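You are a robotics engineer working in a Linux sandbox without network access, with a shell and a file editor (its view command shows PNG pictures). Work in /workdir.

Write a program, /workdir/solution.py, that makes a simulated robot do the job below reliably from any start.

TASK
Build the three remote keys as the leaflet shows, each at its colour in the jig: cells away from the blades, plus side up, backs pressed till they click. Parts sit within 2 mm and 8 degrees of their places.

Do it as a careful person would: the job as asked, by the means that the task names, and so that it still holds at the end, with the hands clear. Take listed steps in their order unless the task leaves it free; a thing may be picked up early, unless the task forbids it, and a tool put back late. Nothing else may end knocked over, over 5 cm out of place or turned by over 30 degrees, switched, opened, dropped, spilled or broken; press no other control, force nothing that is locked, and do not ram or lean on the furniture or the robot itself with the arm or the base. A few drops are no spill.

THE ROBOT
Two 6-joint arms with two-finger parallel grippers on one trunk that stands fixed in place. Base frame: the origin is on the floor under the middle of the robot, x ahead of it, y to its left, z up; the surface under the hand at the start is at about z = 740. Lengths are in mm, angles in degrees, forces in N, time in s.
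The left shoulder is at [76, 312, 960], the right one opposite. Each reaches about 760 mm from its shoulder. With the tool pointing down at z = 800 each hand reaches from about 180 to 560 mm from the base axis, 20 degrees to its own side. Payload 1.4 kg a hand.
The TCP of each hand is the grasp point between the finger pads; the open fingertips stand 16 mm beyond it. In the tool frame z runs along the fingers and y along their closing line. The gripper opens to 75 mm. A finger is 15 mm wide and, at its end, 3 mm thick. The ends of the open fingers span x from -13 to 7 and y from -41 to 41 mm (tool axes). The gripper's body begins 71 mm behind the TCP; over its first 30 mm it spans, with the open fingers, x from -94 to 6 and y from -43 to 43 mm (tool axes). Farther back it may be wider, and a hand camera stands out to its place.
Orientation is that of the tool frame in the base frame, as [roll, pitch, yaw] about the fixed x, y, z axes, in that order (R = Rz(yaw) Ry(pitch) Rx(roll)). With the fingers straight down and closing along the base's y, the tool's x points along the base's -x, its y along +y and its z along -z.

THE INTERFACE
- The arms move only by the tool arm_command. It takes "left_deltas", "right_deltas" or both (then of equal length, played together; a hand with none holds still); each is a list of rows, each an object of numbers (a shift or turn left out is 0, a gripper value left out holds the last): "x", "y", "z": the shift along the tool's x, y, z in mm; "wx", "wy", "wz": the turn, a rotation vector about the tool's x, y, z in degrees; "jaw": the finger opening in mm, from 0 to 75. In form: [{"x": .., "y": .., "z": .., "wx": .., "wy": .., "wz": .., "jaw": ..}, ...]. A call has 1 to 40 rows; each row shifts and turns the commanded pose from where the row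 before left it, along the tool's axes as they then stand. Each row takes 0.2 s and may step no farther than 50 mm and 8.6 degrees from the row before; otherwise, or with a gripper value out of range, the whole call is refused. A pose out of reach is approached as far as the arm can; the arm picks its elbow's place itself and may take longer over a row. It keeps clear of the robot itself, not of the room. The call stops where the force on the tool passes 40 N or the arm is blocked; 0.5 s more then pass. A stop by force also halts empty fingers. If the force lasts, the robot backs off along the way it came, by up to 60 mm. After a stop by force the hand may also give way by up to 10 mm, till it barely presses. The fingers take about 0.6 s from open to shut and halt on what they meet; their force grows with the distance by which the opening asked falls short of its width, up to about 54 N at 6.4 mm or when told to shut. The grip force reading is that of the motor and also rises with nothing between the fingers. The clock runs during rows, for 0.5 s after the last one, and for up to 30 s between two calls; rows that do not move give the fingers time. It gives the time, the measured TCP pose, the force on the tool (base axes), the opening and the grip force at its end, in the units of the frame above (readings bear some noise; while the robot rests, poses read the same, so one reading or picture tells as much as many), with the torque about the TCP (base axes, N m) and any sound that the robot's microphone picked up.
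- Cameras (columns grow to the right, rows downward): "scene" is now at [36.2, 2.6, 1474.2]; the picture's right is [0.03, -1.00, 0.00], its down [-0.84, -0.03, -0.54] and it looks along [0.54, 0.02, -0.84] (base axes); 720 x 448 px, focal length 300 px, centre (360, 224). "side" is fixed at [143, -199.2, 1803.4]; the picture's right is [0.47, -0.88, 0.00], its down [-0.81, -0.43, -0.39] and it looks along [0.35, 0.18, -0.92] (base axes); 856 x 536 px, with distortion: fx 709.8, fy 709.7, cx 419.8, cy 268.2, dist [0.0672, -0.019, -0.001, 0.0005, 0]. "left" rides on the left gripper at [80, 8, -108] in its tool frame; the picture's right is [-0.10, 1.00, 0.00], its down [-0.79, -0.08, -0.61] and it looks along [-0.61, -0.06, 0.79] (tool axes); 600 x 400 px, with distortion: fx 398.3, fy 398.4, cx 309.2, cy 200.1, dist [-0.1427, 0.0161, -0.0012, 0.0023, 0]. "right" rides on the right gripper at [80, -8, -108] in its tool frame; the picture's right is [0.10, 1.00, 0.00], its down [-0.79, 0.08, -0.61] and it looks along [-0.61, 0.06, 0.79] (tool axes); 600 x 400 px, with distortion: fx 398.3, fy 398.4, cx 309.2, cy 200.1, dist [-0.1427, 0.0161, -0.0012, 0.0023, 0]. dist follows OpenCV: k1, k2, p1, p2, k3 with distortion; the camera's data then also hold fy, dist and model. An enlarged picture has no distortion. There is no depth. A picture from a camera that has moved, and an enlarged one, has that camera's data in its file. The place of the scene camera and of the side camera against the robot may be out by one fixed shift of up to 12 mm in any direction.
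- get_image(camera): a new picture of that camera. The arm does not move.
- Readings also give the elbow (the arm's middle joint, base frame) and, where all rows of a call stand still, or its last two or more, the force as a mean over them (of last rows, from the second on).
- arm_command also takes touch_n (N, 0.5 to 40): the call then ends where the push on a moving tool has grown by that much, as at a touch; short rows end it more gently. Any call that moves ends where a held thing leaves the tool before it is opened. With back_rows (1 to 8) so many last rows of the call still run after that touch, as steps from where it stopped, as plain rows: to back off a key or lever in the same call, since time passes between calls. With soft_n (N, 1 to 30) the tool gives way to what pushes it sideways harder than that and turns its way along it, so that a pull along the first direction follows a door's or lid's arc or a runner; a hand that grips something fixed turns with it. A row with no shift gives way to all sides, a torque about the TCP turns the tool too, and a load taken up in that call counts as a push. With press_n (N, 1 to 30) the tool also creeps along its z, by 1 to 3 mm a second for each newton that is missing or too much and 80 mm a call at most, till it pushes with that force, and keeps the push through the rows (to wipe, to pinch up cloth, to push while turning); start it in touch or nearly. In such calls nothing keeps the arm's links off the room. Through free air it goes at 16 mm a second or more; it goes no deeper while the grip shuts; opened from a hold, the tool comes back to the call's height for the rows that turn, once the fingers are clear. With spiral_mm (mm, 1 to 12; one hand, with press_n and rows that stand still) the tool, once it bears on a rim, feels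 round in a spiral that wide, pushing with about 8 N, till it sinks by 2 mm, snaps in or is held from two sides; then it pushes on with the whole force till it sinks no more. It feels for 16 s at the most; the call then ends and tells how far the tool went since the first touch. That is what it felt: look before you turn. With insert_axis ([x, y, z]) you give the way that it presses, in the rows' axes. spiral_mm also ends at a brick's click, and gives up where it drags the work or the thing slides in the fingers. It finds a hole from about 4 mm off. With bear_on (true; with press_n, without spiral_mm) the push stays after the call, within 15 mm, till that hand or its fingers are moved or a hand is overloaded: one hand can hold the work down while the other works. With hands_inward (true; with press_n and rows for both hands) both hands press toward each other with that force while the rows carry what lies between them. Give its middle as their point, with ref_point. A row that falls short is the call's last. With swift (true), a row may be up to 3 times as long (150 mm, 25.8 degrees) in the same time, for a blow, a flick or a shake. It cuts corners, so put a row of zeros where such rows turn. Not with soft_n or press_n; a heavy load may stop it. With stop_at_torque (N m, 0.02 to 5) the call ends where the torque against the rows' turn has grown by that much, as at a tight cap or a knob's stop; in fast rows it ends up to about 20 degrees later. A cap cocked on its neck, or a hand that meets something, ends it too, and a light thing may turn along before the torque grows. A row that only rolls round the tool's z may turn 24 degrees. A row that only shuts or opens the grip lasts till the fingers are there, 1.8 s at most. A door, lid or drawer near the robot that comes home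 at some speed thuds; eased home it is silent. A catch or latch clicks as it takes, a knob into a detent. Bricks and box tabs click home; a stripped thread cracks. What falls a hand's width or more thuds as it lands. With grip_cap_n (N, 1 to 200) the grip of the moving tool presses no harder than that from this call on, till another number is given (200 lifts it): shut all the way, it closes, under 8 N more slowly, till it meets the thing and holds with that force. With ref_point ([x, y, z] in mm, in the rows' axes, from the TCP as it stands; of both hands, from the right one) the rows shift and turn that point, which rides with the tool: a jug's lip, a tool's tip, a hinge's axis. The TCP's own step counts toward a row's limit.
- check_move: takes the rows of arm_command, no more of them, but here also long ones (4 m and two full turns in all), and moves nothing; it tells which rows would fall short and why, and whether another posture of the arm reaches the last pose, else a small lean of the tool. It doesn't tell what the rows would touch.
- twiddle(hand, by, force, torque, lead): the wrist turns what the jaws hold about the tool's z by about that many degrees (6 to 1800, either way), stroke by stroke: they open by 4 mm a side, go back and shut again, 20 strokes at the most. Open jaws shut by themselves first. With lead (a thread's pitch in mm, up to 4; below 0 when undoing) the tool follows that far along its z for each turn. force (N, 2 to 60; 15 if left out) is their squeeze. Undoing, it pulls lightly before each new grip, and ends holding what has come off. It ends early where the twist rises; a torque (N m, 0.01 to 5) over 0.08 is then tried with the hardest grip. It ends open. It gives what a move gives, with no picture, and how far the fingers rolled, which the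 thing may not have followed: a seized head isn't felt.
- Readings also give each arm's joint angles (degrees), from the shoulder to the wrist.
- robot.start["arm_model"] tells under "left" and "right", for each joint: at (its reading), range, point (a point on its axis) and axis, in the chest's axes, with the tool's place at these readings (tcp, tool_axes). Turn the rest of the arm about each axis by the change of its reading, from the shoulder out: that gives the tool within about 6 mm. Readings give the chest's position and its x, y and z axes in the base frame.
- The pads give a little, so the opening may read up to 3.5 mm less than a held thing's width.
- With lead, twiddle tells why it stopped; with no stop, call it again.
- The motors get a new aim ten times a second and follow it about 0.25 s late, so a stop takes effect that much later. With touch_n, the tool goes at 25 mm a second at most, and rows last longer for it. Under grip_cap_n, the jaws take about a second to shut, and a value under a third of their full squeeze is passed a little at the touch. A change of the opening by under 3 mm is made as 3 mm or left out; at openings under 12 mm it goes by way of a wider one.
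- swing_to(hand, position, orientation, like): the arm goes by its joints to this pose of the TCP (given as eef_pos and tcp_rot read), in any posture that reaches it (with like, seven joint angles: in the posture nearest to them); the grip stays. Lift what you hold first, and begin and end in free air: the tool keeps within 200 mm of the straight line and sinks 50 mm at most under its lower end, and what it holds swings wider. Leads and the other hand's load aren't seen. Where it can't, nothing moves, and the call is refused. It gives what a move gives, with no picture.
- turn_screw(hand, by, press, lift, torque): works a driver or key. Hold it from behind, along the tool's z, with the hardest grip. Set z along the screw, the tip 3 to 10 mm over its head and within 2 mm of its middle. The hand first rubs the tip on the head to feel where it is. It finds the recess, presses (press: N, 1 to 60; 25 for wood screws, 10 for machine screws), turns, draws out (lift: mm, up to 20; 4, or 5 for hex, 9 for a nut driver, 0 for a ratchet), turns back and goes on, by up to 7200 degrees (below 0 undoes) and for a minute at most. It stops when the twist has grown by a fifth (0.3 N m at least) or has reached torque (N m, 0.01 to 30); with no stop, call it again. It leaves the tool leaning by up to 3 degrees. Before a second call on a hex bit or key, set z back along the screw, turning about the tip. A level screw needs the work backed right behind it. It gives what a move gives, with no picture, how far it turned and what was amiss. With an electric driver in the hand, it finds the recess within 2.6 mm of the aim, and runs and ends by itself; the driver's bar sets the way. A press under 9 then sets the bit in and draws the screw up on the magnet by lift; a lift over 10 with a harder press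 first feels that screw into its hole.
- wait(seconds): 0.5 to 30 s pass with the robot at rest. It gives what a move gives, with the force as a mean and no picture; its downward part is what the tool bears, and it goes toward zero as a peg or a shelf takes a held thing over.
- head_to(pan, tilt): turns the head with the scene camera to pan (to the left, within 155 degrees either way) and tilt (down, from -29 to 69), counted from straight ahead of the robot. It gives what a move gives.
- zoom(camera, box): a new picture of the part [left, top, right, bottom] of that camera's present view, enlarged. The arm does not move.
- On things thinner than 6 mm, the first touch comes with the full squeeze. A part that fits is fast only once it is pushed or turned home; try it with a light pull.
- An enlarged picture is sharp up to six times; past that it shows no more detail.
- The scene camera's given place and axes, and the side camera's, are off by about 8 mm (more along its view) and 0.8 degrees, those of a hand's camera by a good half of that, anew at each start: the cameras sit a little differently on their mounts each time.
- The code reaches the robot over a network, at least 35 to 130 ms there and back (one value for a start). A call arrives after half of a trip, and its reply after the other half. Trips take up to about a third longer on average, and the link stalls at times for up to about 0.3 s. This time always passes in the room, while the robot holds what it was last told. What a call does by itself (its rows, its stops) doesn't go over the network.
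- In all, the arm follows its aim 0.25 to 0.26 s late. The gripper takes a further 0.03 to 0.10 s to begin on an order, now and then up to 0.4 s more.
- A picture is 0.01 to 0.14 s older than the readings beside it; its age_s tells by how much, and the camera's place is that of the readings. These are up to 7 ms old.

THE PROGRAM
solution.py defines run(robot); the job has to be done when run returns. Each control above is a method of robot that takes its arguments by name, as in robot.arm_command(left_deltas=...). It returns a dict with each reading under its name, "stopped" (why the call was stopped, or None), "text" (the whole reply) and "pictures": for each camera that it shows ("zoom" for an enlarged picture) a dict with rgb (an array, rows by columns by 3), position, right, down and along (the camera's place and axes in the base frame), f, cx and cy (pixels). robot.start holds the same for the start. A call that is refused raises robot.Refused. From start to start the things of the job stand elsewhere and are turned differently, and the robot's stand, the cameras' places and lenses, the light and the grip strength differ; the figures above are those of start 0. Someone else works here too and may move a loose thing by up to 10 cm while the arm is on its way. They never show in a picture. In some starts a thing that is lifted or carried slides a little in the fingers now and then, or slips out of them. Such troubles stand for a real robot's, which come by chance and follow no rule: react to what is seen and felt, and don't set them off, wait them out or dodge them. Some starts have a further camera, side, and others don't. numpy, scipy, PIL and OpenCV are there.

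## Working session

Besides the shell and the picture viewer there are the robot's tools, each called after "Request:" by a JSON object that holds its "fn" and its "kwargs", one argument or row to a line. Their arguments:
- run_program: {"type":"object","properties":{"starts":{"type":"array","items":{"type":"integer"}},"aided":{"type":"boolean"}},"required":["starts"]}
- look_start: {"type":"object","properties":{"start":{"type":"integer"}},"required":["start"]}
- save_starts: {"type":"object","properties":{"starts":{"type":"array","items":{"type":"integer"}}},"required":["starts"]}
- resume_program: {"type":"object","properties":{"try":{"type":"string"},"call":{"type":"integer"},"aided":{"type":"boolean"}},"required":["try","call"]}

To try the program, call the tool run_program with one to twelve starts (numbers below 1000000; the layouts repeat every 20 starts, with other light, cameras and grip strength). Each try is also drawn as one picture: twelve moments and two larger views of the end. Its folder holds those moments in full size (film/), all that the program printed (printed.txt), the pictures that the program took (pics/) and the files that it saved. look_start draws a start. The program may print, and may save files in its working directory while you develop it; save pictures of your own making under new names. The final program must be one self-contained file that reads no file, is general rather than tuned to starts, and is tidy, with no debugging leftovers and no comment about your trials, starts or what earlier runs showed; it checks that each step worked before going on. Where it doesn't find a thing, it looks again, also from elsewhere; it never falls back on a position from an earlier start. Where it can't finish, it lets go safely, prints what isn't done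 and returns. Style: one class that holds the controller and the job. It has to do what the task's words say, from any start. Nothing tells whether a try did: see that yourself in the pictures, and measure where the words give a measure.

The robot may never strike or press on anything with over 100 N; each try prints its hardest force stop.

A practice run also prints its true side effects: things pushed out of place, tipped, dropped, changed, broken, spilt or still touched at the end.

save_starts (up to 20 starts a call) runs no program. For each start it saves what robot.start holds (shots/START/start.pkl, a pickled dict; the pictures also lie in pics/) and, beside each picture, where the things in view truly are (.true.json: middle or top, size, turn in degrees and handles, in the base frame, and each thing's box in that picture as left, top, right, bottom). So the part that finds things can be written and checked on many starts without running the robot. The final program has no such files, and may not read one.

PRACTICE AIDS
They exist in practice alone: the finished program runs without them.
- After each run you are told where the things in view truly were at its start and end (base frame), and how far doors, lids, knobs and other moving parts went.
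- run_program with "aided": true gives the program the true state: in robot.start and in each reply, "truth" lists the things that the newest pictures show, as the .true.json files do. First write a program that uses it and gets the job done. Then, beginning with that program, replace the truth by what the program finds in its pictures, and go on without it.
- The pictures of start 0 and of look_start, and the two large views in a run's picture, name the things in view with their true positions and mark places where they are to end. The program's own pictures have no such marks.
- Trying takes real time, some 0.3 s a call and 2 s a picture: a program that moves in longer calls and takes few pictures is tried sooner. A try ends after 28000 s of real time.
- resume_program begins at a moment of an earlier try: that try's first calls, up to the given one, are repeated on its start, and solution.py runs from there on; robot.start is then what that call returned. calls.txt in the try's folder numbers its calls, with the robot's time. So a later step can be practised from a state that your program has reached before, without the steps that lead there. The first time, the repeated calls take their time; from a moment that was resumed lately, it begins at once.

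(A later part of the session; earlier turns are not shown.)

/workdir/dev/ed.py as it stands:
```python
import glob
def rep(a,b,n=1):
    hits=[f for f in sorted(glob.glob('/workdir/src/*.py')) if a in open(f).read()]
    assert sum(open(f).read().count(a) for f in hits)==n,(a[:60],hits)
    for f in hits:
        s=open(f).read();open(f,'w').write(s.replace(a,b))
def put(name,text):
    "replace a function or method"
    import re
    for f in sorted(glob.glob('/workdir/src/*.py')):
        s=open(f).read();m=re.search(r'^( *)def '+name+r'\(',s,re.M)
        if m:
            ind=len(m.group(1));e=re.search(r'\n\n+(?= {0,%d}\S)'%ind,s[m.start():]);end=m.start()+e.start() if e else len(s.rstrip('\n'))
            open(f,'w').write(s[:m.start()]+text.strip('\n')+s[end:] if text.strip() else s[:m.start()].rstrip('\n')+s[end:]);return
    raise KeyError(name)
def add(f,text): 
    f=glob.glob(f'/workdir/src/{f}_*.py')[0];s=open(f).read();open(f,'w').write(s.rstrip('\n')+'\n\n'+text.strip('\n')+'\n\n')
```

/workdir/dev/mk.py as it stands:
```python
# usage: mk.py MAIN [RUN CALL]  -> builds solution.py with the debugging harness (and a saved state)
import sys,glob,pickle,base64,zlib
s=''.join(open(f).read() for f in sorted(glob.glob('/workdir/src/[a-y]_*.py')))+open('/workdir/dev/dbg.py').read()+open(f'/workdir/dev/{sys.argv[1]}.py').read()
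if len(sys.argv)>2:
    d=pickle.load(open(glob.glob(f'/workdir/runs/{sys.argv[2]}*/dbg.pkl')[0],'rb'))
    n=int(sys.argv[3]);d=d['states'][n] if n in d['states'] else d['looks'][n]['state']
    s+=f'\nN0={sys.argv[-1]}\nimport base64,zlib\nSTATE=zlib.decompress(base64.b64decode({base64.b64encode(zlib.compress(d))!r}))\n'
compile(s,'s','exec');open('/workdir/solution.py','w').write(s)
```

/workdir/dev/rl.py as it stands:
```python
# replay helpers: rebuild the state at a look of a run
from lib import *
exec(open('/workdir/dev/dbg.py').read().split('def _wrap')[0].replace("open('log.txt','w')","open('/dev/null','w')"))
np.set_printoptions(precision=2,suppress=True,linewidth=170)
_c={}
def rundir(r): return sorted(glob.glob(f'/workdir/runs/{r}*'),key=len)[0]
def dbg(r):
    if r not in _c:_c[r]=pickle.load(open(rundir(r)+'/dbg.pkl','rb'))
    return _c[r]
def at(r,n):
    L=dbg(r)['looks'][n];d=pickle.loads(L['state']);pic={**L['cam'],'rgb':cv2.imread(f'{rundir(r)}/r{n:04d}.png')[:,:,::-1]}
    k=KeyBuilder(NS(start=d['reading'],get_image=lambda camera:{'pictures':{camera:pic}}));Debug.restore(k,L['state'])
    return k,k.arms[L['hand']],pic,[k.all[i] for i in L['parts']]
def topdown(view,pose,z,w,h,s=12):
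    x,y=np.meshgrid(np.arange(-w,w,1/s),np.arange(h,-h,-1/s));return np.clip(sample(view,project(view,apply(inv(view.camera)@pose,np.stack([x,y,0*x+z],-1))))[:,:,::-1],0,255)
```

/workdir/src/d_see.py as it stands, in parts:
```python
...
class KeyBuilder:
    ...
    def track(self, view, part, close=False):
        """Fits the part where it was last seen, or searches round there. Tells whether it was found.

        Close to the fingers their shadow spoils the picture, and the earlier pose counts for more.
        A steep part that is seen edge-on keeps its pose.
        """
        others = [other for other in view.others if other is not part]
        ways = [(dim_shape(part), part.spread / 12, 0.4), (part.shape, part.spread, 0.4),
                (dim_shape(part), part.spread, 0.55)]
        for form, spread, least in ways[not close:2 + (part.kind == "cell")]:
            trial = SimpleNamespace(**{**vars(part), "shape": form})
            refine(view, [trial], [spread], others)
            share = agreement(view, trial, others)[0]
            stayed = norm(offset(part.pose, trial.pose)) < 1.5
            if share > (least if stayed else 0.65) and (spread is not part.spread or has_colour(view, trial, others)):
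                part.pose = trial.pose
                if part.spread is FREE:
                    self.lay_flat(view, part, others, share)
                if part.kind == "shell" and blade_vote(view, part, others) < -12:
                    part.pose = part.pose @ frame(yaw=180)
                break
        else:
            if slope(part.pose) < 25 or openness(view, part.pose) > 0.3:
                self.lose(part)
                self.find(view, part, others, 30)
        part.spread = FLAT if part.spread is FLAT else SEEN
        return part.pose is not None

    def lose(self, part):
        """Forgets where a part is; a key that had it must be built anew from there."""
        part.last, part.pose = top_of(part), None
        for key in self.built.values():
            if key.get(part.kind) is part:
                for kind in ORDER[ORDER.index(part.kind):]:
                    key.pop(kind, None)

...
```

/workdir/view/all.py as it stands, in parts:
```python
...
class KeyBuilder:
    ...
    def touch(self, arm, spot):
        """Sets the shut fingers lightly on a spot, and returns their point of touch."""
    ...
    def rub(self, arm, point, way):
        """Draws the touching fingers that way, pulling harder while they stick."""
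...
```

```bash
cd /workdir; dev/lg 047_start119 474 530 | grep -v " plan " | cut -c1-150; cd dev; python3 - <<'EOF'
from rl import *
D=dbg('047_start119');last=None
for n,L in sorted(D['looks'].items()):
    if n<540:
        o=[(t['name'],t['centre'],t['yaw']) for t in L['truth'] or [] if t['centre'][0]>630 or 'leaf' in t['name']]
        if o!=last: print(n,o)
        last=o
ks=sorted(D['looks'])[1:4]
cv2.imwrite('/workdir/view/a.png',np.hstack([cv2.resize(cv2.imread(rundir('047_start119')+f'/o{n:04d}.jpg'),(600,400)) for n in ks]))
EOF
```

```text
474 FIT_PART back red
474 PICK back6 
476 look r cam 0.70/84/2 jump 1.0 1.2 back 0.72 [724.9 -247.0 740.0 0 0 75.5]F
476 DRAG back6
479 look r cam 0.00/0/0 jump 1.1 0.9
487 servo 8 left [-0.8 0.1 -0.8 0.1 0 -0.0] F [-6.8 0.8 1.2]
500 SEARCH back6 False
503 look r cam 0.93/64/1 jump 1.4 0.4
505 look r cam 0.88/49/1 jump 0.6 0.2 back 0.81 [692.4 -247.1 740.0 -1.5 0.1 74.6]
507 look r cam 0.89/81/1 jump 1.0 0 back 0.89 [692.3 -247.1 740.0 -1.5 0.2 74.7]
509 look r cam 0.81/93/1 jump 1.0 0.2 back 0.83 [692.8 -247.4 739.8 -1.9 0.1 74.7]
512 servo 3 left [0.8 -0.4 0.6 0.1 -0.2 -0.1] F [-6.0 -0.9 -1.4]
513 look r cam 0.77/95/1 jump 0.9 0.1 back 0.78 [692.8 -247.4 739.8 -1.8 0.1 74.7]
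515 servo 2 left [-0.2 -0.5 -0.4 0 0.1 -0.1] F [6.1 0.8 0.6]
516 look r cam 0.78/110/1 jump 1.4 0.3 back 0.74 [692.9 -247.4 739.9 -1.9 0.2 74.8]
518 servo 2 left [0.4 0.7 0.4 0.4 -0.2 0.5] F [-5.3 0.4 1.3]
519 look r cam 0.77/108/1 jump 0.6 0 back 0.77 [692.8 -247.5 739.9 -1.9 0.2 74.8]
519 servo 0 left [0.8 1.1 0.8 0.4 -0.2 0.5] F [-5.3 0.4 1.3]
520 jaw 64.5 67.3 21.9
522 look r cam 0.00/0/0 jump 0.4 0 held 0.77 [-8.6 0 -18.7 40.2 0.8 90.2] at [673.8 -239.7 787.1 -2.0 0.2 75.2]
523 INSERT right red 180
524 look r cam 0.77/411/1 jump 0.2 0.4 held 0.71 [-8.6 -0.1 -18.7 39.9 0.7 90.1] at [466.1 82.1 799.3 -0.1 0.3 -174.3]
526 look r cam 0.72/374/1 jump 1.0 0.2 held 0.70 [-8.6 -0.1 -18.7 39.9 0.7 90.1] at [461.9 96.5 771.3 0.1 -0.2 -173.8]
526 SNAP_ON right red 180
526 TUCK_IN right red 180
529 servo 3 left [-0.3 -0.2 -0.7 0 -0.2 0.2] F [-1.1 -0.4 0.3]
530 look r cam 0.66/366/2 jump 1.8 0.1 held 0.71 [-8.6 -0.2 -18.6 39.8 0.7 90.1] at [463.9 97.7 764.0 -1.9 1.0 -173.8]
476 [('key back', [741.0, -256.0, 744.0], -15.0), ('leaflet', [797.0, 77.0, 873.0], -83.0), ('key shell carton', [890.0, -547.0, 775.0], -78.0)]
479 [('key back', [741.0, -256.0, 744.0], -15.0), ('key shell carton', [890.0, -547.0, 775.0], -78.0), ('leaflet', [797.0, 77.0, 873.0], -83.0)]
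503 [('key back', [707.0, -255.0, 744.0], -15.0), ('leaflet', [797.0, 77.0, 873.0], -83.0), ('key shell carton', [890.0, -547.0, 775.0], -78.0)]
522 [('key back', [688.0, -249.0, 791.0], -14.0), ('leaflet', [797.0, 77.0, 873.0], -83.0), ('key shell carton', [890.0, -547.0, 775.0], -78.0)]
524 [('leaflet', [797.0, 77.0, 873.0], -83.0)]
```

View /workdir/view/a.png

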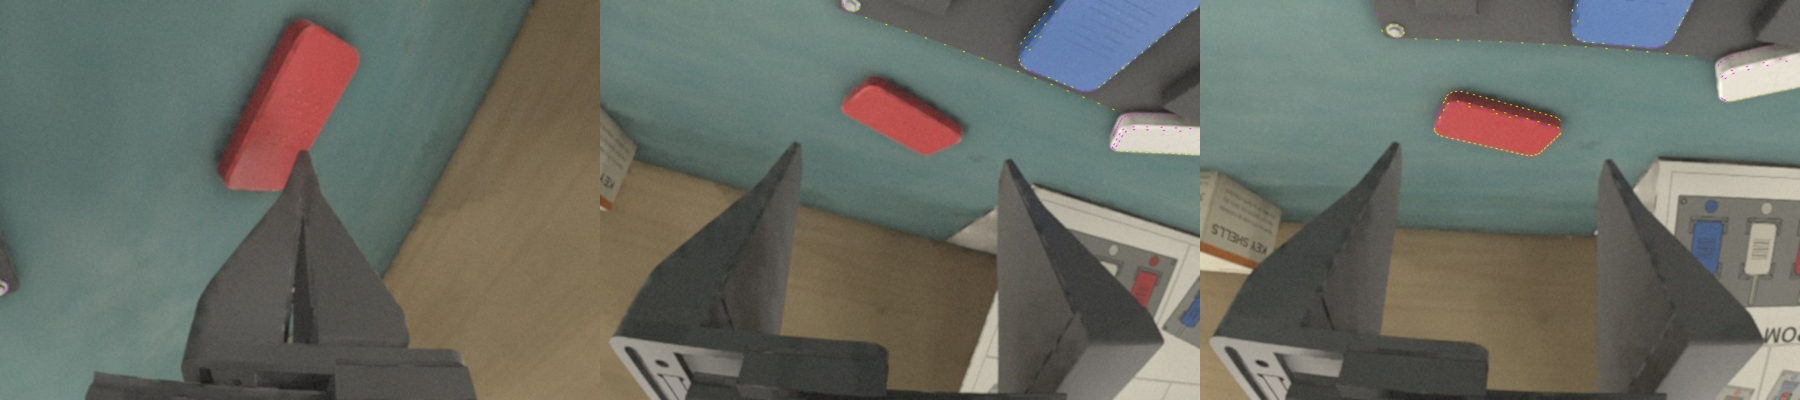

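```bash
cd /workdir/dev; python3 - <<'EOF'
from ed import *
rep('''        self.lose(part)
        self.phantoms.append((part.kind, part.last))
        self.rub(arm, self.touch(arm, spot), way)
''','''        try:
            point = self.touch(arm, spot)
        finally:
            self.lose(part)
            self.phantoms.append((part.kind, part.last))
        self.rub(arm, point, way)
''')
EOF
cd ..; python3 dev/mk.py m1
```

```text
(no output)
```

Request:
{"fn": "run_program", "kwargs": {
  "starts": [129,130,131,134,136,138,139,141,142,143,145,146],
  "aided": true
}}

```text
start 129: the program ran to its end; ended at 692 s after 700 calls; force stops 0; side effects: none; picture: runs/048_start129/film.png
truly, at the start (base frame, mm): key shell middle [494.0, 129.0, 759.0], turned -91.0 degrees; circuit board middle [437.0, -301.0, 759.0], turned -93.0 degrees; coin cell middle [583.0, 181.0, 752.0], turned -107.0 degrees; key shell middle [504.0, 66.0, 759.0], turned -97.0 degrees; circuit board middle [434.0, -360.0, 759.0], turned -95.0 degrees; coin cell middle [576.0, 135.0, 748.0], turned -96.0 degrees; key shell middle [502.0, 190.0, 759.0], turned -95.0 degrees; circuit board middle [428.0, -423.0, 759.0], turned -95.0 degrees; coin cell middle [586.0, 71.0, 748.0], turned -96.0 degrees; key back middle [485.0, -513.0, 744.0], turned 42.0 degrees; key back middle [530.0, -305.0, 754.0], turned -95.0 degrees; key back middle [710.0, -426.0, 744.0], turned 38.0 degrees
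truly, at the end (base frame, mm): key shell middle [504.0, -45.0, 756.0], turned -95.0 degrees; circuit board middle [477.0, -118.0, 759.0], turned -95.0 degrees; coin cell middle [454.0, -191.0, 760.0], turned -66.0 degrees; key shell middle [497.0, -120.0, 756.0], turned -95.0 degrees; circuit board middle [470.0, -192.0, 759.0], turned -95.0 degrees; coin cell middle [470.0, -43.0, 760.0], turned -124.0 degrees; key shell middle [490.0, -195.0, 756.0], turned -95.0 degrees; circuit board middle [485.0, -43.0, 759.0], turned -94.0 degrees; coin cell middle [462.0, -117.0, 760.0], turned -65.0 degrees; key back middle [484.0, -43.0, 763.0], turned 84.0 degrees; key back middle [478.0, -118.0, 763.0], turned -95.0 degrees; key back middle [470.0, -193.0, 763.0], turned 84.0 degrees

start 130: the program ran to its end; ended at 709 s after 700 calls; force stops 0; side effects: none; picture: runs/048_start130/film.png
truly, at the start (base frame, mm): key shell middle [541.0, 91.0, 759.0], turned -90.0 degrees; circuit board middle [495.0, -332.0, 759.0], turned -94.0 degrees; coin cell middle [639.0, 149.0, 757.0], turned -94.0 degrees; key shell middle [523.0, 33.0, 759.0], turned -96.0 degrees; circuit board middle [491.0, -396.0, 759.0], turned -94.0 degrees; coin cell middle [634.0, 103.0, 748.0], turned -85.0 degrees; key shell middle [549.0, 155.0, 759.0], turned -88.0 degrees; circuit board middle [493.0, -455.0, 759.0], turned -90.0 degrees; coin cell middle [633.0, 42.0, 748.0], turned -99.0 degrees; key back middle [708.0, -447.0, 744.0], turned 17.0 degrees; key back middle [600.0, -216.0, 756.0], turned 7.0 degrees; key back middle [581.0, -402.0, 754.0], turned -94.0 degrees
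truly, at the end (base frame, mm): key shell middle [552.0, -80.0, 756.0], turned -94.0 degrees; circuit board middle [521.0, -229.0, 759.0], turned -93.0 degrees; coin cell middle [518.0, -78.0, 760.0], turned -120.0 degrees; key shell middle [546.0, -155.0, 756.0], turned -94.0 degrees; circuit board middle [527.0, -154.0, 759.0], turned -94.0 degrees; coin cell middle [512.0, -153.0, 760.0], turned -67.0 degrees; key shell middle [541.0, -230.0, 756.0], turned -94.0 degrees; circuit board middle [532.0, -79.0, 759.0], turned -93.0 degrees; coin cell middle [505.0, -228.0, 760.0], turned -124.0 degrees; key back middle [531.0, -79.0, 763.0], turned 87.0 degrees; key back middle [526.0, -154.0, 763.0], turned 86.0 degrees; key back middle [521.0, -228.0, 763.0], turned -94.0 degrees

start 131: the program ran to its end; ended at 587 s after 567 calls; force stops 0; side effects: none; picture: runs/048_start131/film.png
truly, at the start (base frame, mm): key shell middle [457.0, 239.0, 759.0], turned -88.0 degrees; circuit board middle [455.0, -187.0, 759.0], turned -88.0 degrees; coin cell middle [551.0, 306.0, 757.0], turned -88.0 degrees; key shell middle [446.0, 182.0, 759.0], turned -88.0 degrees; circuit board middle [456.0, -247.0, 759.0], turned -95.0 degrees; coin cell middle [555.0, 220.0, 748.0], turned -88.0 degrees; key shell middle [460.0, 299.0, 759.0], turned -94.0 degrees; circuit board middle [472.0, -309.0, 759.0], turned -86.0 degrees; coin cell middle [555.0, 178.0, 757.0], turned -88.0 degrees; key back middle [573.0, -439.0, 744.0], turned 139.0 degrees; key back middle [601.0, -161.0, 747.0], turned 53.0 degrees; key back middle [707.0, -283.0, 744.0], turned -126.0 degrees
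truly, at the end (base frame, mm): key shell middle [486.0, 69.0, 756.0], turned -88.0 degrees; circuit board middle [466.0, 69.0, 759.0], turned -89.0 degrees; coin cell middle [451.0, 68.0, 760.0], turned -164.0 degrees; key shell middle [489.0, -5.0, 756.0], turned -88.0 degrees; circuit board middle [472.0, -80.0, 759.0], turned -88.0 degrees; coin cell middle [453.0, -5.0, 760.0], turned -128.0 degrees; key shell middle [491.0, -80.0, 756.0], turned -88.0 degrees; circuit board middle [469.0, -5.0, 759.0], turned -88.0 degrees; coin cell middle [458.0, -81.0, 760.0], turned -116.0 degrees; key back middle [466.0, 69.0, 763.0], turned 92.0 degrees; key back middle [469.0, -6.0, 763.0], turned 92.0 degrees; key back middle [471.0, -81.0, 763.0], turned -89.0 degrees

start 134: the program ran to its end; ended at 664 s after 669 calls; force stops 0; side effects: none; picture: runs/048_start134/film.png
truly, at the start (base frame, mm): key shell middle [497.0, 218.0, 759.0], turned -94.0 degrees; circuit board middle [466.0, -199.0, 759.0], turned -91.0 degrees; coin cell middle [574.0, 275.0, 748.0], turned -104.0 degrees; key shell middle [496.0, 157.0, 759.0], turned -87.0 degrees; circuit board middle [465.0, -267.0, 759.0], turned -86.0 degrees; coin cell middle [585.0, 220.0, 757.0], turned -87.0 degrees; key shell middle [490.0, 287.0, 759.0], turned -92.0 degrees; circuit board middle [463.0, -327.0, 759.0], turned -91.0 degrees; coin cell middle [584.0, 178.0, 748.0], turned -87.0 degrees; key back middle [714.0, -273.0, 744.0], turned -21.0 degrees; key back middle [617.0, -19.0, 744.0], turned 82.0 degrees; key back middle [554.0, -265.0, 754.0], turned -91.0 degrees
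truly, at the end (base frame, mm): key shell middle [511.0, 55.0, 756.0], turned -91.0 degrees; circuit board middle [491.0, 56.0, 759.0], turned -91.0 degrees; coin cell middle [475.0, 56.0, 760.0], turned 62.0 degrees; key shell middle [510.0, -19.0, 756.0], turned -91.0 degrees; circuit board middle [487.0, -95.0, 759.0], turned -91.0 degrees; coin cell middle [474.0, -17.0, 760.0], turned -110.0 degrees; key shell middle [508.0, -95.0, 756.0], turned -91.0 degrees; circuit board middle [489.0, -18.0, 759.0], turned -91.0 degrees; coin cell middle [473.0, -94.0, 760.0], turned -78.0 degrees; key back middle [491.0, 56.0, 763.0], turned 89.0 degrees; key back middle [490.0, -18.0, 763.0], turned 88.0 degrees; key back middle [488.0, -94.0, 763.0], turned -91.0 degrees
fit_part: stopped in row 1 (left hand): the held thing left the tool; the commanded pose is now the measured one

start 136: the program ran to its end; ended at 1136 s after 863 calls; force stops 0; side effects: none; picture: runs/048_start136/film.png
truly, at the start (base frame, mm): key shell middle [478.0, 223.0, 759.0], turned -99.0 degrees; circuit board middle [459.0, -204.0, 759.0], turned -91.0 degrees; coin cell middle [561.0, 285.0, 752.0], turned -88.0 degrees; key shell middle [478.0, 158.0, 759.0], turned -91.0 degrees; circuit board middle [459.0, -268.0, 759.0], turned -91.0 degrees; coin cell middle [564.0, 234.0, 748.0], turned -86.0 degrees; key shell middle [479.0, 286.0, 759.0], turned -91.0 degrees; circuit board middle [458.0, -332.0, 759.0], turned -91.0 degrees; coin cell middle [559.0, 170.0, 748.0], turned -95.0 degrees; key back middle [676.0, -300.0, 744.0], turned -114.0 degrees; key back middle [628.0, -32.0, 744.0], turned 164.0 degrees; key back middle [549.0, -269.0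, 754.0], turned -91.0 degrees
truly, at the end (base frame, mm): key shell middle [502.0, 51.0, 756.0], turned -91.0 degrees; circuit board middle [458.0, -242.0, 749.0], turned 87.0 degrees; coin cell middle [561.0, 285.0, 752.0], turned -88.0 degrees; key shell middle [501.0, -24.0, 756.0], turned -91.0 degrees; circuit board middle [483.0, 51.0, 759.0], turned -90.0 degrees; coin cell middle [468.0, 52.0, 760.0], turned -130.0 degrees; key shell middle [500.0, -99.0, 756.0], turned -91.0 degrees; circuit board middle [480.0, -24.0, 759.0], turned -89.0 degrees; coin cell middle [465.0, -24.0, 760.0], turned -115.0 degrees; key back middle [482.0, 52.0, 763.0], turned -91.0 degrees; key back middle [481.0, -24.0, 763.0], turned 89.0 degrees; key back middle [549.0, -269.0, 754.0], turned -91.0 degrees
fit_part: a board has left the fingers
recover: stopped in row 1 (right hand): the held thing left the tool; the commanded pose is now the measured one
fit_part: a board is nowhere to be seen
fit_part: a board is nowhere to be seen
fit_part: a board is nowhere to be seen
fit_part: a board is nowhere to be seen
fit_part: a board is nowhere to be seen
fit_part: a board is nowhere to be seen
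fit_part: a board is nowhere to be seen
fit_part: a board is nowhere to be seen
not done: the board of the blue key
not done: the cell of the blue key
not done: the back of the blue key

start 138: the program ran to its end; ended at 564 s after 551 calls; force stops 0; side effects: none; picture: runs/048_start138/film.png
truly, at the start (base frame, mm): key shell middle [483.0, 246.0, 759.0], turned -83.0 degrees; circuit board middle [468.0, -188.0, 759.0], turned -88.0 degrees; coin cell middle [572.0, 295.0, 753.0], turned -80.0 degrees; key shell middle [472.0, 182.0, 759.0], turned -95.0 degrees; circuit board middle [460.0, -246.0, 759.0], turned -90.0 degrees; coin cell middle [573.0, 243.0, 757.0], turned -90.0 degrees; key shell middle [477.0, 308.0, 759.0], turned -90.0 degrees; circuit board middle [463.0, -306.0, 759.0], turned -87.0 degrees; coin cell middle [575.0, 197.0, 748.0], turned -91.0 degrees; key back middle [559.0, -419.0, 744.0], turned 103.0 degrees; key back middle [550.0, -183.0, 754.0], turned -90.0 degrees; key back middle [675.0, -300.0, 744.0], turned -162.0 degrees; leaflet middle [765.0, 24.0, 873.0], turned -97.0 degrees
truly, at the end (base frame, mm): key shell middle [501.0, 73.0, 756.0], turned -90.0 degrees; circuit board middle [481.0, 72.0, 759.0], turned -90.0 degrees; coin cell middle [465.0, -77.0, 760.0], turned -136.0 degrees; key shell middle [500.0, -2.0, 756.0], turned -90.0 degrees; circuit board middle [480.0, -77.0, 759.0], turned -91.0 degrees; coin cell middle [466.0, 72.0, 760.0], turned -133.0 degrees; key shell middle [500.0, -77.0, 756.0], turned -90.0 degrees; circuit board middle [480.0, -2.0, 759.0], turned -90.0 degrees; coin cell middle [465.0, -3.0, 760.0], turned -110.0 degrees; key back middle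 [481.0, 73.0, 763.0], turned 90.0 degrees; key back middle [480.0, -2.0, 763.0], turned -90.0 degrees; key back middle [480.0, -77.0, 763.0], turned -89.0 degrees

start 139: the program ran to its end; ended at 703 s after 674 calls; force stops 0; side effects: none; picture: runs/048_start139/film.png
truly, at the start (base frame, mm): key shell middle [457.0, 256.0, 759.0], turned -84.0 degrees; circuit board middle [487.0, -169.0, 759.0], turned -84.0 degrees; coin cell middle [545.0, 330.0, 757.0], turned -84.0 degrees; key shell middle [452.0, 194.0, 759.0], turned -82.0 degrees; circuit board middle [500.0, -229.0, 759.0], turned -85.0 degrees; coin cell middle [545.0, 263.0, 755.0], turned -69.0 degrees; key shell middle [457.0, 321.0, 759.0], turned -89.0 degrees; circuit board middle [512.0, -291.0, 759.0], turned -84.0 degrees; coin cell middle [541.0, 214.0, 748.0], turned -76.0 degrees; key back middle [686.0, -222.0, 744.0], turned -16.0 degrees; key back middle [619.0, -132.0, 747.0], turned -142.0 degrees; key back middle [584.0, -223.0, 754.0], turned -84.0 degrees
truly, at the end (base frame, mm): key shell middle [499.0, 89.0, 756.0], turned -84.0 degrees; circuit board middle [480.0, 87.0, 759.0], turned -84.0 degrees; coin cell middle [465.0, 86.0, 760.0], turned -153.0 degrees; key shell middle [507.0, 15.0, 756.0], turned -84.0 degrees; circuit board middle [496.0, -62.0, 759.0], turned -84.0 degrees; coin cell middle [482.0, -63.0, 760.0], turned -174.0 degrees; key shell middle [515.0, -60.0, 756.0], turned -84.0 degrees; circuit board middle [488.0, 13.0, 759.0], turned -84.0 degrees; coin cell middle [472.0, 12.0, 760.0], turned -92.0 degrees; key back middle [479.0, 87.0, 763.0], turned 97.0 degrees; key back middle [487.0, 12.0, 763.0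], turned -83.0 degrees; key back middle [496.0, -62.0, 763.0], turned -84.0 degrees

start 141: the program ran to its end; ended at 1209 s after 779 calls; force stops 0; side effects: none; picture: runs/048_start141/film.png
truly, at the start (base frame, mm): key shell middle [489.0, 237.0, 759.0], turned -87.0 degrees; circuit board middle [478.0, -195.0, 759.0], turned -90.0 degrees; coin cell middle [572.0, 281.0, 748.0], turned -83.0 degrees; key shell middle [493.0, 167.0, 759.0], turned -90.0 degrees; circuit board middle [478.0, -259.0, 759.0], turned -90.0 degrees; coin cell middle [575.0, 240.0, 748.0], turned -93.0 degrees; key shell middle [489.0, 297.0, 759.0], turned -89.0 degrees; circuit board middle [481.0, -319.0, 759.0], turned -92.0 degrees; coin cell middle [591.0, 178.0, 753.0], turned -85.0 degrees; key back middle [568.0, -407.0, 744.0], turned -6.0 degrees; key back middle [568.0, -195.0, 754.0], turned -90.0 degrees; key back middle [668.0, -314.0, 744.0], turned -23.0 degrees
truly, at the end (base frame, mm): key shell middle [517.0, 61.0, 756.0], turned -90.0 degrees; circuit board middle [497.0, 60.0, 759.0], turned -90.0 degrees; coin cell middle [483.0, 60.0, 760.0], turned 72.0 degrees; key shell middle [517.0, -14.0, 756.0], turned -90.0 degrees; circuit board middle [478.0, -259.0, 759.0], turned -90.0 degrees; coin cell middle [482.0, -13.0, 760.0], turned -125.0 degrees; key shell middle [265.0, -434.0, 744.0], turned -120.0 degrees; circuit board middle [498.0, -14.0, 759.0], turned -90.0 degrees; coin cell middle [591.0, 178.0, 753.0], turned -85.0 degrees; key back middle [497.0, 61.0, 763.0], turned 90.0 degrees; key back middle [497.0, -14.0, 763.0], turned -90.0 degrees; key back middle [668.0, -314.0, 744.0], turned -23.0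 degrees
fit_part: a shell has left the fingers
fit_part: a shell is nowhere to be seen
fit_part: a shell is nowhere to be seen
fit_part: a shell is nowhere to be seen
fit_part: a shell is nowhere to be seen
fit_part: a shell is nowhere to be seen
fit_part: a shell is nowhere to be seen
fit_part: a shell is nowhere to be seen
not done: the shell of the blue key
not done: the board of the blue key
not done: the cell of the blue key
not done: the back of the blue key

start 142: the program ran to its end; ended at 623 s after 621 calls; force stops 0; side effects: none; picture: runs/048_start142/film.png
truly, at the start (base frame, mm): key shell middle [479.0, 232.0, 759.0], turned -88.0 degrees; circuit board middle [461.0, -199.0, 759.0], turned -90.0 degrees; coin cell middle [575.0, 270.0, 748.0], turned -92.0 degrees; key shell middle [480.0, 160.0, 759.0], turned -86.0 degrees; circuit board middle [460.0, -263.0, 759.0], turned -90.0 degrees; coin cell middle [573.0, 227.0, 757.0], turned -90.0 degrees; key shell middle [478.0, 298.0, 759.0], turned -91.0 degrees; circuit board middle [471.0, -321.0, 759.0], turned -86.0 degrees; coin cell middle [570.0, 172.0, 754.0], turned -91.0 degrees; key back middle [575.0, -387.0, 747.0], turned -165.0 degrees; key back middle [551.0, -199.0, 754.0], turned -90.0 degrees; key back middle [550.0, -263.0, 754.0], turned -90.0 degrees
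truly, at the end (base frame, mm): key shell middle [501.0, 57.0, 756.0], turned -90.0 degrees; circuit board middle [481.0, 57.0, 759.0], turned -90.0 degrees; coin cell middle [466.0, 58.0, 760.0], turned -140.0 degrees; key shell middle [501.0, -18.0, 756.0], turned -90.0 degrees; circuit board middle [480.0, -94.0, 759.0], turned -90.0 degrees; coin cell middle [465.0, -19.0, 760.0], turned -121.0 degrees; key shell middle [500.0, -93.0, 756.0], turned -90.0 degrees; circuit board middle [481.0, -19.0, 759.0], turned -91.0 degrees; coin cell middle [465.0, -94.0, 760.0], turned -165.0 degrees; key back middle [481.0, 57.0, 763.0], turned -90.0 degrees; key back middle [481.0, -18.0, 763.0], turned -91.0 degrees; key back middle [480.0, -93.0, 763.0], turned -91.0 degrees

start 143: the program ran to its end; ended at 1058 s after 785 calls; force stops 0; side effects: none; picture: runs/048_start143/film.png
truly, at the start (base frame, mm): key shell middle [441.0, 305.0, 759.0], turned -84.0 degrees; circuit board middle [472.0, -120.0, 759.0], turned -84.0 degrees; coin cell middle [531.0, 365.0, 752.0], turned -84.0 degrees; key shell middle [448.0, 241.0, 759.0], turned -84.0 degrees; circuit board middle [479.0, -184.0, 759.0], turned -84.0 degrees; coin cell middle [536.0, 315.0, 757.0], turned -84.0 degrees; key shell middle [447.0, 365.0, 759.0], turned -88.0 degrees; circuit board middle [486.0, -247.0, 759.0], turned -84.0 degrees; coin cell middle [536.0, 270.0, 748.0], turned -101.0 degrees; key back middle [607.0, -364.0, 744.0], turned 24.0 degrees; key back middle [662.0, -119.0, 744.0], turned -160.0 degrees; key back middle [645.0, -234.0, 748.0], turned 99.0 degrees
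truly, at the end (base frame, mm): key shell middle [484.0, 138.0, 756.0], turned -84.0 degrees; circuit board middle [463.0, 136.0, 759.0], turned -83.0 degrees; coin cell middle [531.0, 365.0, 752.0], turned -84.0 degrees; key shell middle [269.0, 430.0, 744.0], turned -61.0 degrees; circuit board middle [479.0, -184.0, 759.0], turned -84.0 degrees; coin cell middle [449.0, 134.0, 760.0], turned 164.0 degrees; key shell middle [500.0, -11.0, 756.0], turned -84.0 degrees; circuit board middle [481.0, -13.0, 759.0], turned -84.0 degrees; coin cell middle [467.0, -14.0, 760.0], turned -114.0 degrees; key back middle [464.0, 136.0, 763.0], turned 97.0 degrees; key back middle [662.0, -119.0, 744.0], turned -160.0 degrees; key back middle [480.0, -13.0, 763.0], turned 97.0 degrees
fit_part: a shell has left the fingers
fit_part: a shell is nowhere to be seen
fit_part: a shell is nowhere to be seen
fit_part: a shell is nowhere to be seen
fit_part: a shell is nowhere to be seen
fit_part: a shell is nowhere to be seen
fit_part: a shell is nowhere to be seen
fit_part: a shell is nowhere to be seen
not done: the shell of the white key
not done: the board of the white key
not done: the cell of the white key
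not done: the back of the white key

start 145: the program ran to its end; ended at 1893 s after 1748 calls; force stops 0; side effects: none; picture: runs/048_start145/film.png
truly, at the start (base frame, mm): key shell middle [489.0, 202.0, 759.0], turned -93.0 degrees; circuit board middle [455.0, -222.0, 759.0], turned -93.0 degrees; coin cell middle [585.0, 252.0, 754.0], turned -104.0 degrees; key shell middle [484.0, 132.0, 759.0], turned -97.0 degrees; circuit board middle [449.0, -281.0, 759.0], turned -93.0 degrees; coin cell middle [578.0, 183.0, 748.0], turned -98.0 degrees; key shell middle [490.0, 259.0, 759.0], turned -94.0 degrees; circuit board middle [458.0, -346.0, 759.0], turned -95.0 degrees; coin cell middle [573.0, 131.0, 754.0], turned -83.0 degrees; key back middle [539.0, -354.0, 754.0], turned -93.0 degrees; key back middle [583.0, -138.0, 751.0], turned 64.0 degrees; key back middle [542.0, -290.0, 754.0], turned -93.0 degrees
truly, at the end (base frame, mm): key shell middle [506.0, 31.0, 756.0], turned -93.0 degrees; circuit board middle [486.0, 32.0, 759.0], turned -92.0 degrees; coin cell middle [467.0, -42.0, 760.0], turned 13.0 degrees; key shell middle [503.0, -44.0, 756.0], turned -93.0 degrees; circuit board middle [478.0, -118.0, 759.0], turned -93.0 degrees; coin cell middle [471.0, 33.0, 760.0], turned -131.0 degrees; key shell middle [499.0, -119.0, 756.0], turned -93.0 degrees; circuit board middle [482.0, -43.0, 759.0], turned -93.0 degrees; coin cell middle [462.0, -117.0, 760.0], turned -94.0 degrees; key back middle [486.0, 32.0, 763.0], turned -92.0 degrees; key back middle [483.0, -43.0, 763.0], turned 88.0 degrees; key back middle [341.0, -44.0, 744.0], turned -91.0 degrees
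fit_part: a cell is not where it was
fit_part: the blue back doesn't click
fit_part: the fingers have missed a back
fit_part: the fingers have missed a back
fit_part: the fingers have missed a back
fit_part: the fingers have missed a back
fit_part: the fingers have missed a back
fit_part: the fingers have missed a back
fit_part: the fingers have missed a back
not done: the back of the blue key

start 146: the program ran to its end; ended at 593 s after 618 calls; force stops 0; side effects: none; picture: runs/048_start146/film.png
truly, at the start (base frame, mm): key shell middle [443.0, 243.0, 759.0], turned -90.0 degrees; circuit board middle [473.0, -191.0, 759.0], turned -91.0 degrees; coin cell middle [544.0, 304.0, 757.0], turned -80.0 degrees; key shell middle [465.0, 175.0, 759.0], turned -82.0 degrees; circuit board middle [465.0, -248.0, 759.0], turned -98.0 degrees; coin cell middle [550.0, 238.0, 755.0], turned -96.0 degrees; key shell middle [448.0, 310.0, 759.0], turned -92.0 degrees; circuit board middle [463.0, -313.0, 759.0], turned -87.0 degrees; coin cell middle [550.0, 181.0, 757.0], turned -87.0 degrees; key back middle [692.0, -272.0, 744.0], turned 65.0 degrees; key back middle [544.0, -120.0, 753.0], turned 119.0 degrees; key back middle [549.0, -245.0, 754.0], turned -87.0 degrees
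truly, at the end (base frame, mm): key shell middle [484.0, 71.0, 756.0], turned -87.0 degrees; circuit board middle [464.0, 70.0, 759.0], turned -87.0 degrees; coin cell middle [448.0, 69.0, 760.0], turned -38.0 degrees; key shell middle [487.0, -3.0, 756.0], turned -87.0 degrees; circuit board middle [470.0, -79.0, 759.0], turned -88.0 degrees; coin cell middle [455.0, -80.0, 760.0], turned -99.0 degrees; key shell middle [491.0, -78.0, 756.0], turned -87.0 degrees; circuit board middle [467.0, -5.0, 759.0], turned -87.0 degrees; coin cell middle [452.0, -6.0, 760.0], turned -114.0 degrees; key back middle [464.0, 70.0, 763.0], turned 94.0 degrees; key back middle [468.0, -4.0, 763.0], turned 93.0 degrees; key back middle [471.0, -79.0, 763.0], turned -87.0 degrees
```

```bash
cd /workdir && ls && ls dev src && wc -l src/*.py && cat dev/lg dev/sm
```

```text
dev
pics
runs
shots
solution.py
src
start0
view
dev:
base.py
bl.py
bt.py
bv.py
calib1.pkl
calib1.py
calib2.py
calib_core.py
ck.py
cl.py
dbg.py
dr.py
e.py
e1.py
e2.py
e3.py
e4.py
e5.py
e6.py
e7.py
e8.py
e9.py
ed.py
final.py
final_v1.py
gd.py
gd2.py
hf.py
hp.py
hv.py
kin.py
kin0.py
ks.py
lg
lib.py
m1.py
m2.py
m3.py
m4.py
m5.py
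mk.py
mv.py
ov.py
ov2.py
ph.py
ph2.py
pr.py
pr2.py
rl.py
sheet.py
sm
sv.py
sw.py
t.py
t1.py
t2.py
t3.py
t4.py
t5.py
tr.py
util.py
x.py
x1.py
zz.py

src:
a_geometry.py
b_models.py
c_vision.py
d_see.py
e_arm.py
f_move.py
g_plan.py
h_job.py
z_run.py
  103 src/a_geometry.py
  189 src/b_models.py
  272 src/c_vision.py
  337 src/d_see.py
  176 src/e_arm.py
  150 src/f_move.py
   69 src/g_plan.py
  470 src/h_job.py
    3 src/z_run.py
 1769 total
#!/bin/bash
# lg RUN FROM TO [grep]
awk -v a=$2 -v b=$3 '$1+0>=a && $1+0<=b' /workdir/runs/$1*/log.txt | grep "${4:-.}" | sed 's/  */ /g; s/-0\.0 /0 /g; s/ 0\.0 / 0 /g' | cut -c1-170
#!/usr/bin/env python3
# compact story of runs: only what is unusual
import sys,re,glob
for r in [x for a in sys.argv[1:] for x in sorted(glob.glob(f'/workdir/runs/{a}' if 'start' in a else f'/workdir/runs/{a}_*'))]:
    o='== '+r.split('/')[-1]
    for l in open(r+'/log.txt'):
        w=l.split()
        if len(w)<2:continue
        if w[1]=='FIT_PART':o+=f' |{w[0]} {w[2][:2]}{w[3][0].upper()}'
        elif w[1]=='SEATED?':
            v=[float(x) for x in re.findall(r'-?\d+\.\d+',l)]
            if v[-2]<.75 or v[-2]<v[-1]-.06 or max(map(abs,v[5:7]))>1.15 or v[4]>3.5:o+=f' ({w[0]} sl{v[4]} xy{v[5]},{v[6]} {v[-2]}/{v[-1]})'
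        elif w[1] in('SET_DOWN','NUDGE','SEARCH','DRAG','TURN_OVER','INJECT'):o+=' '+{'SET_DOWN':'SD','NUDGE':'N'}.get(w[1],w[1])
        elif w[1]=='pressed':o+=' P'+w[2]
        elif w[1]=='tucked' and float(w[2])>2.2:o+=f' T{w[0]}:'+''.join(w[2:3])+' '.join(w[3:])
        elif w[1]=='SOUND' and 'snap' not in l:o+=f' {w[0]}:'+w[3]
        elif w[1]=='TROUBLE' and w[2] in('fit_part','recover'):o+=f' !{w[0]} '+re.sub('stopped in row.*held thing.*','SLIP',' '.join(w[3:]))[:70]
        elif 'Error' in l:o+=l
    print(o,'END',w[0])
```

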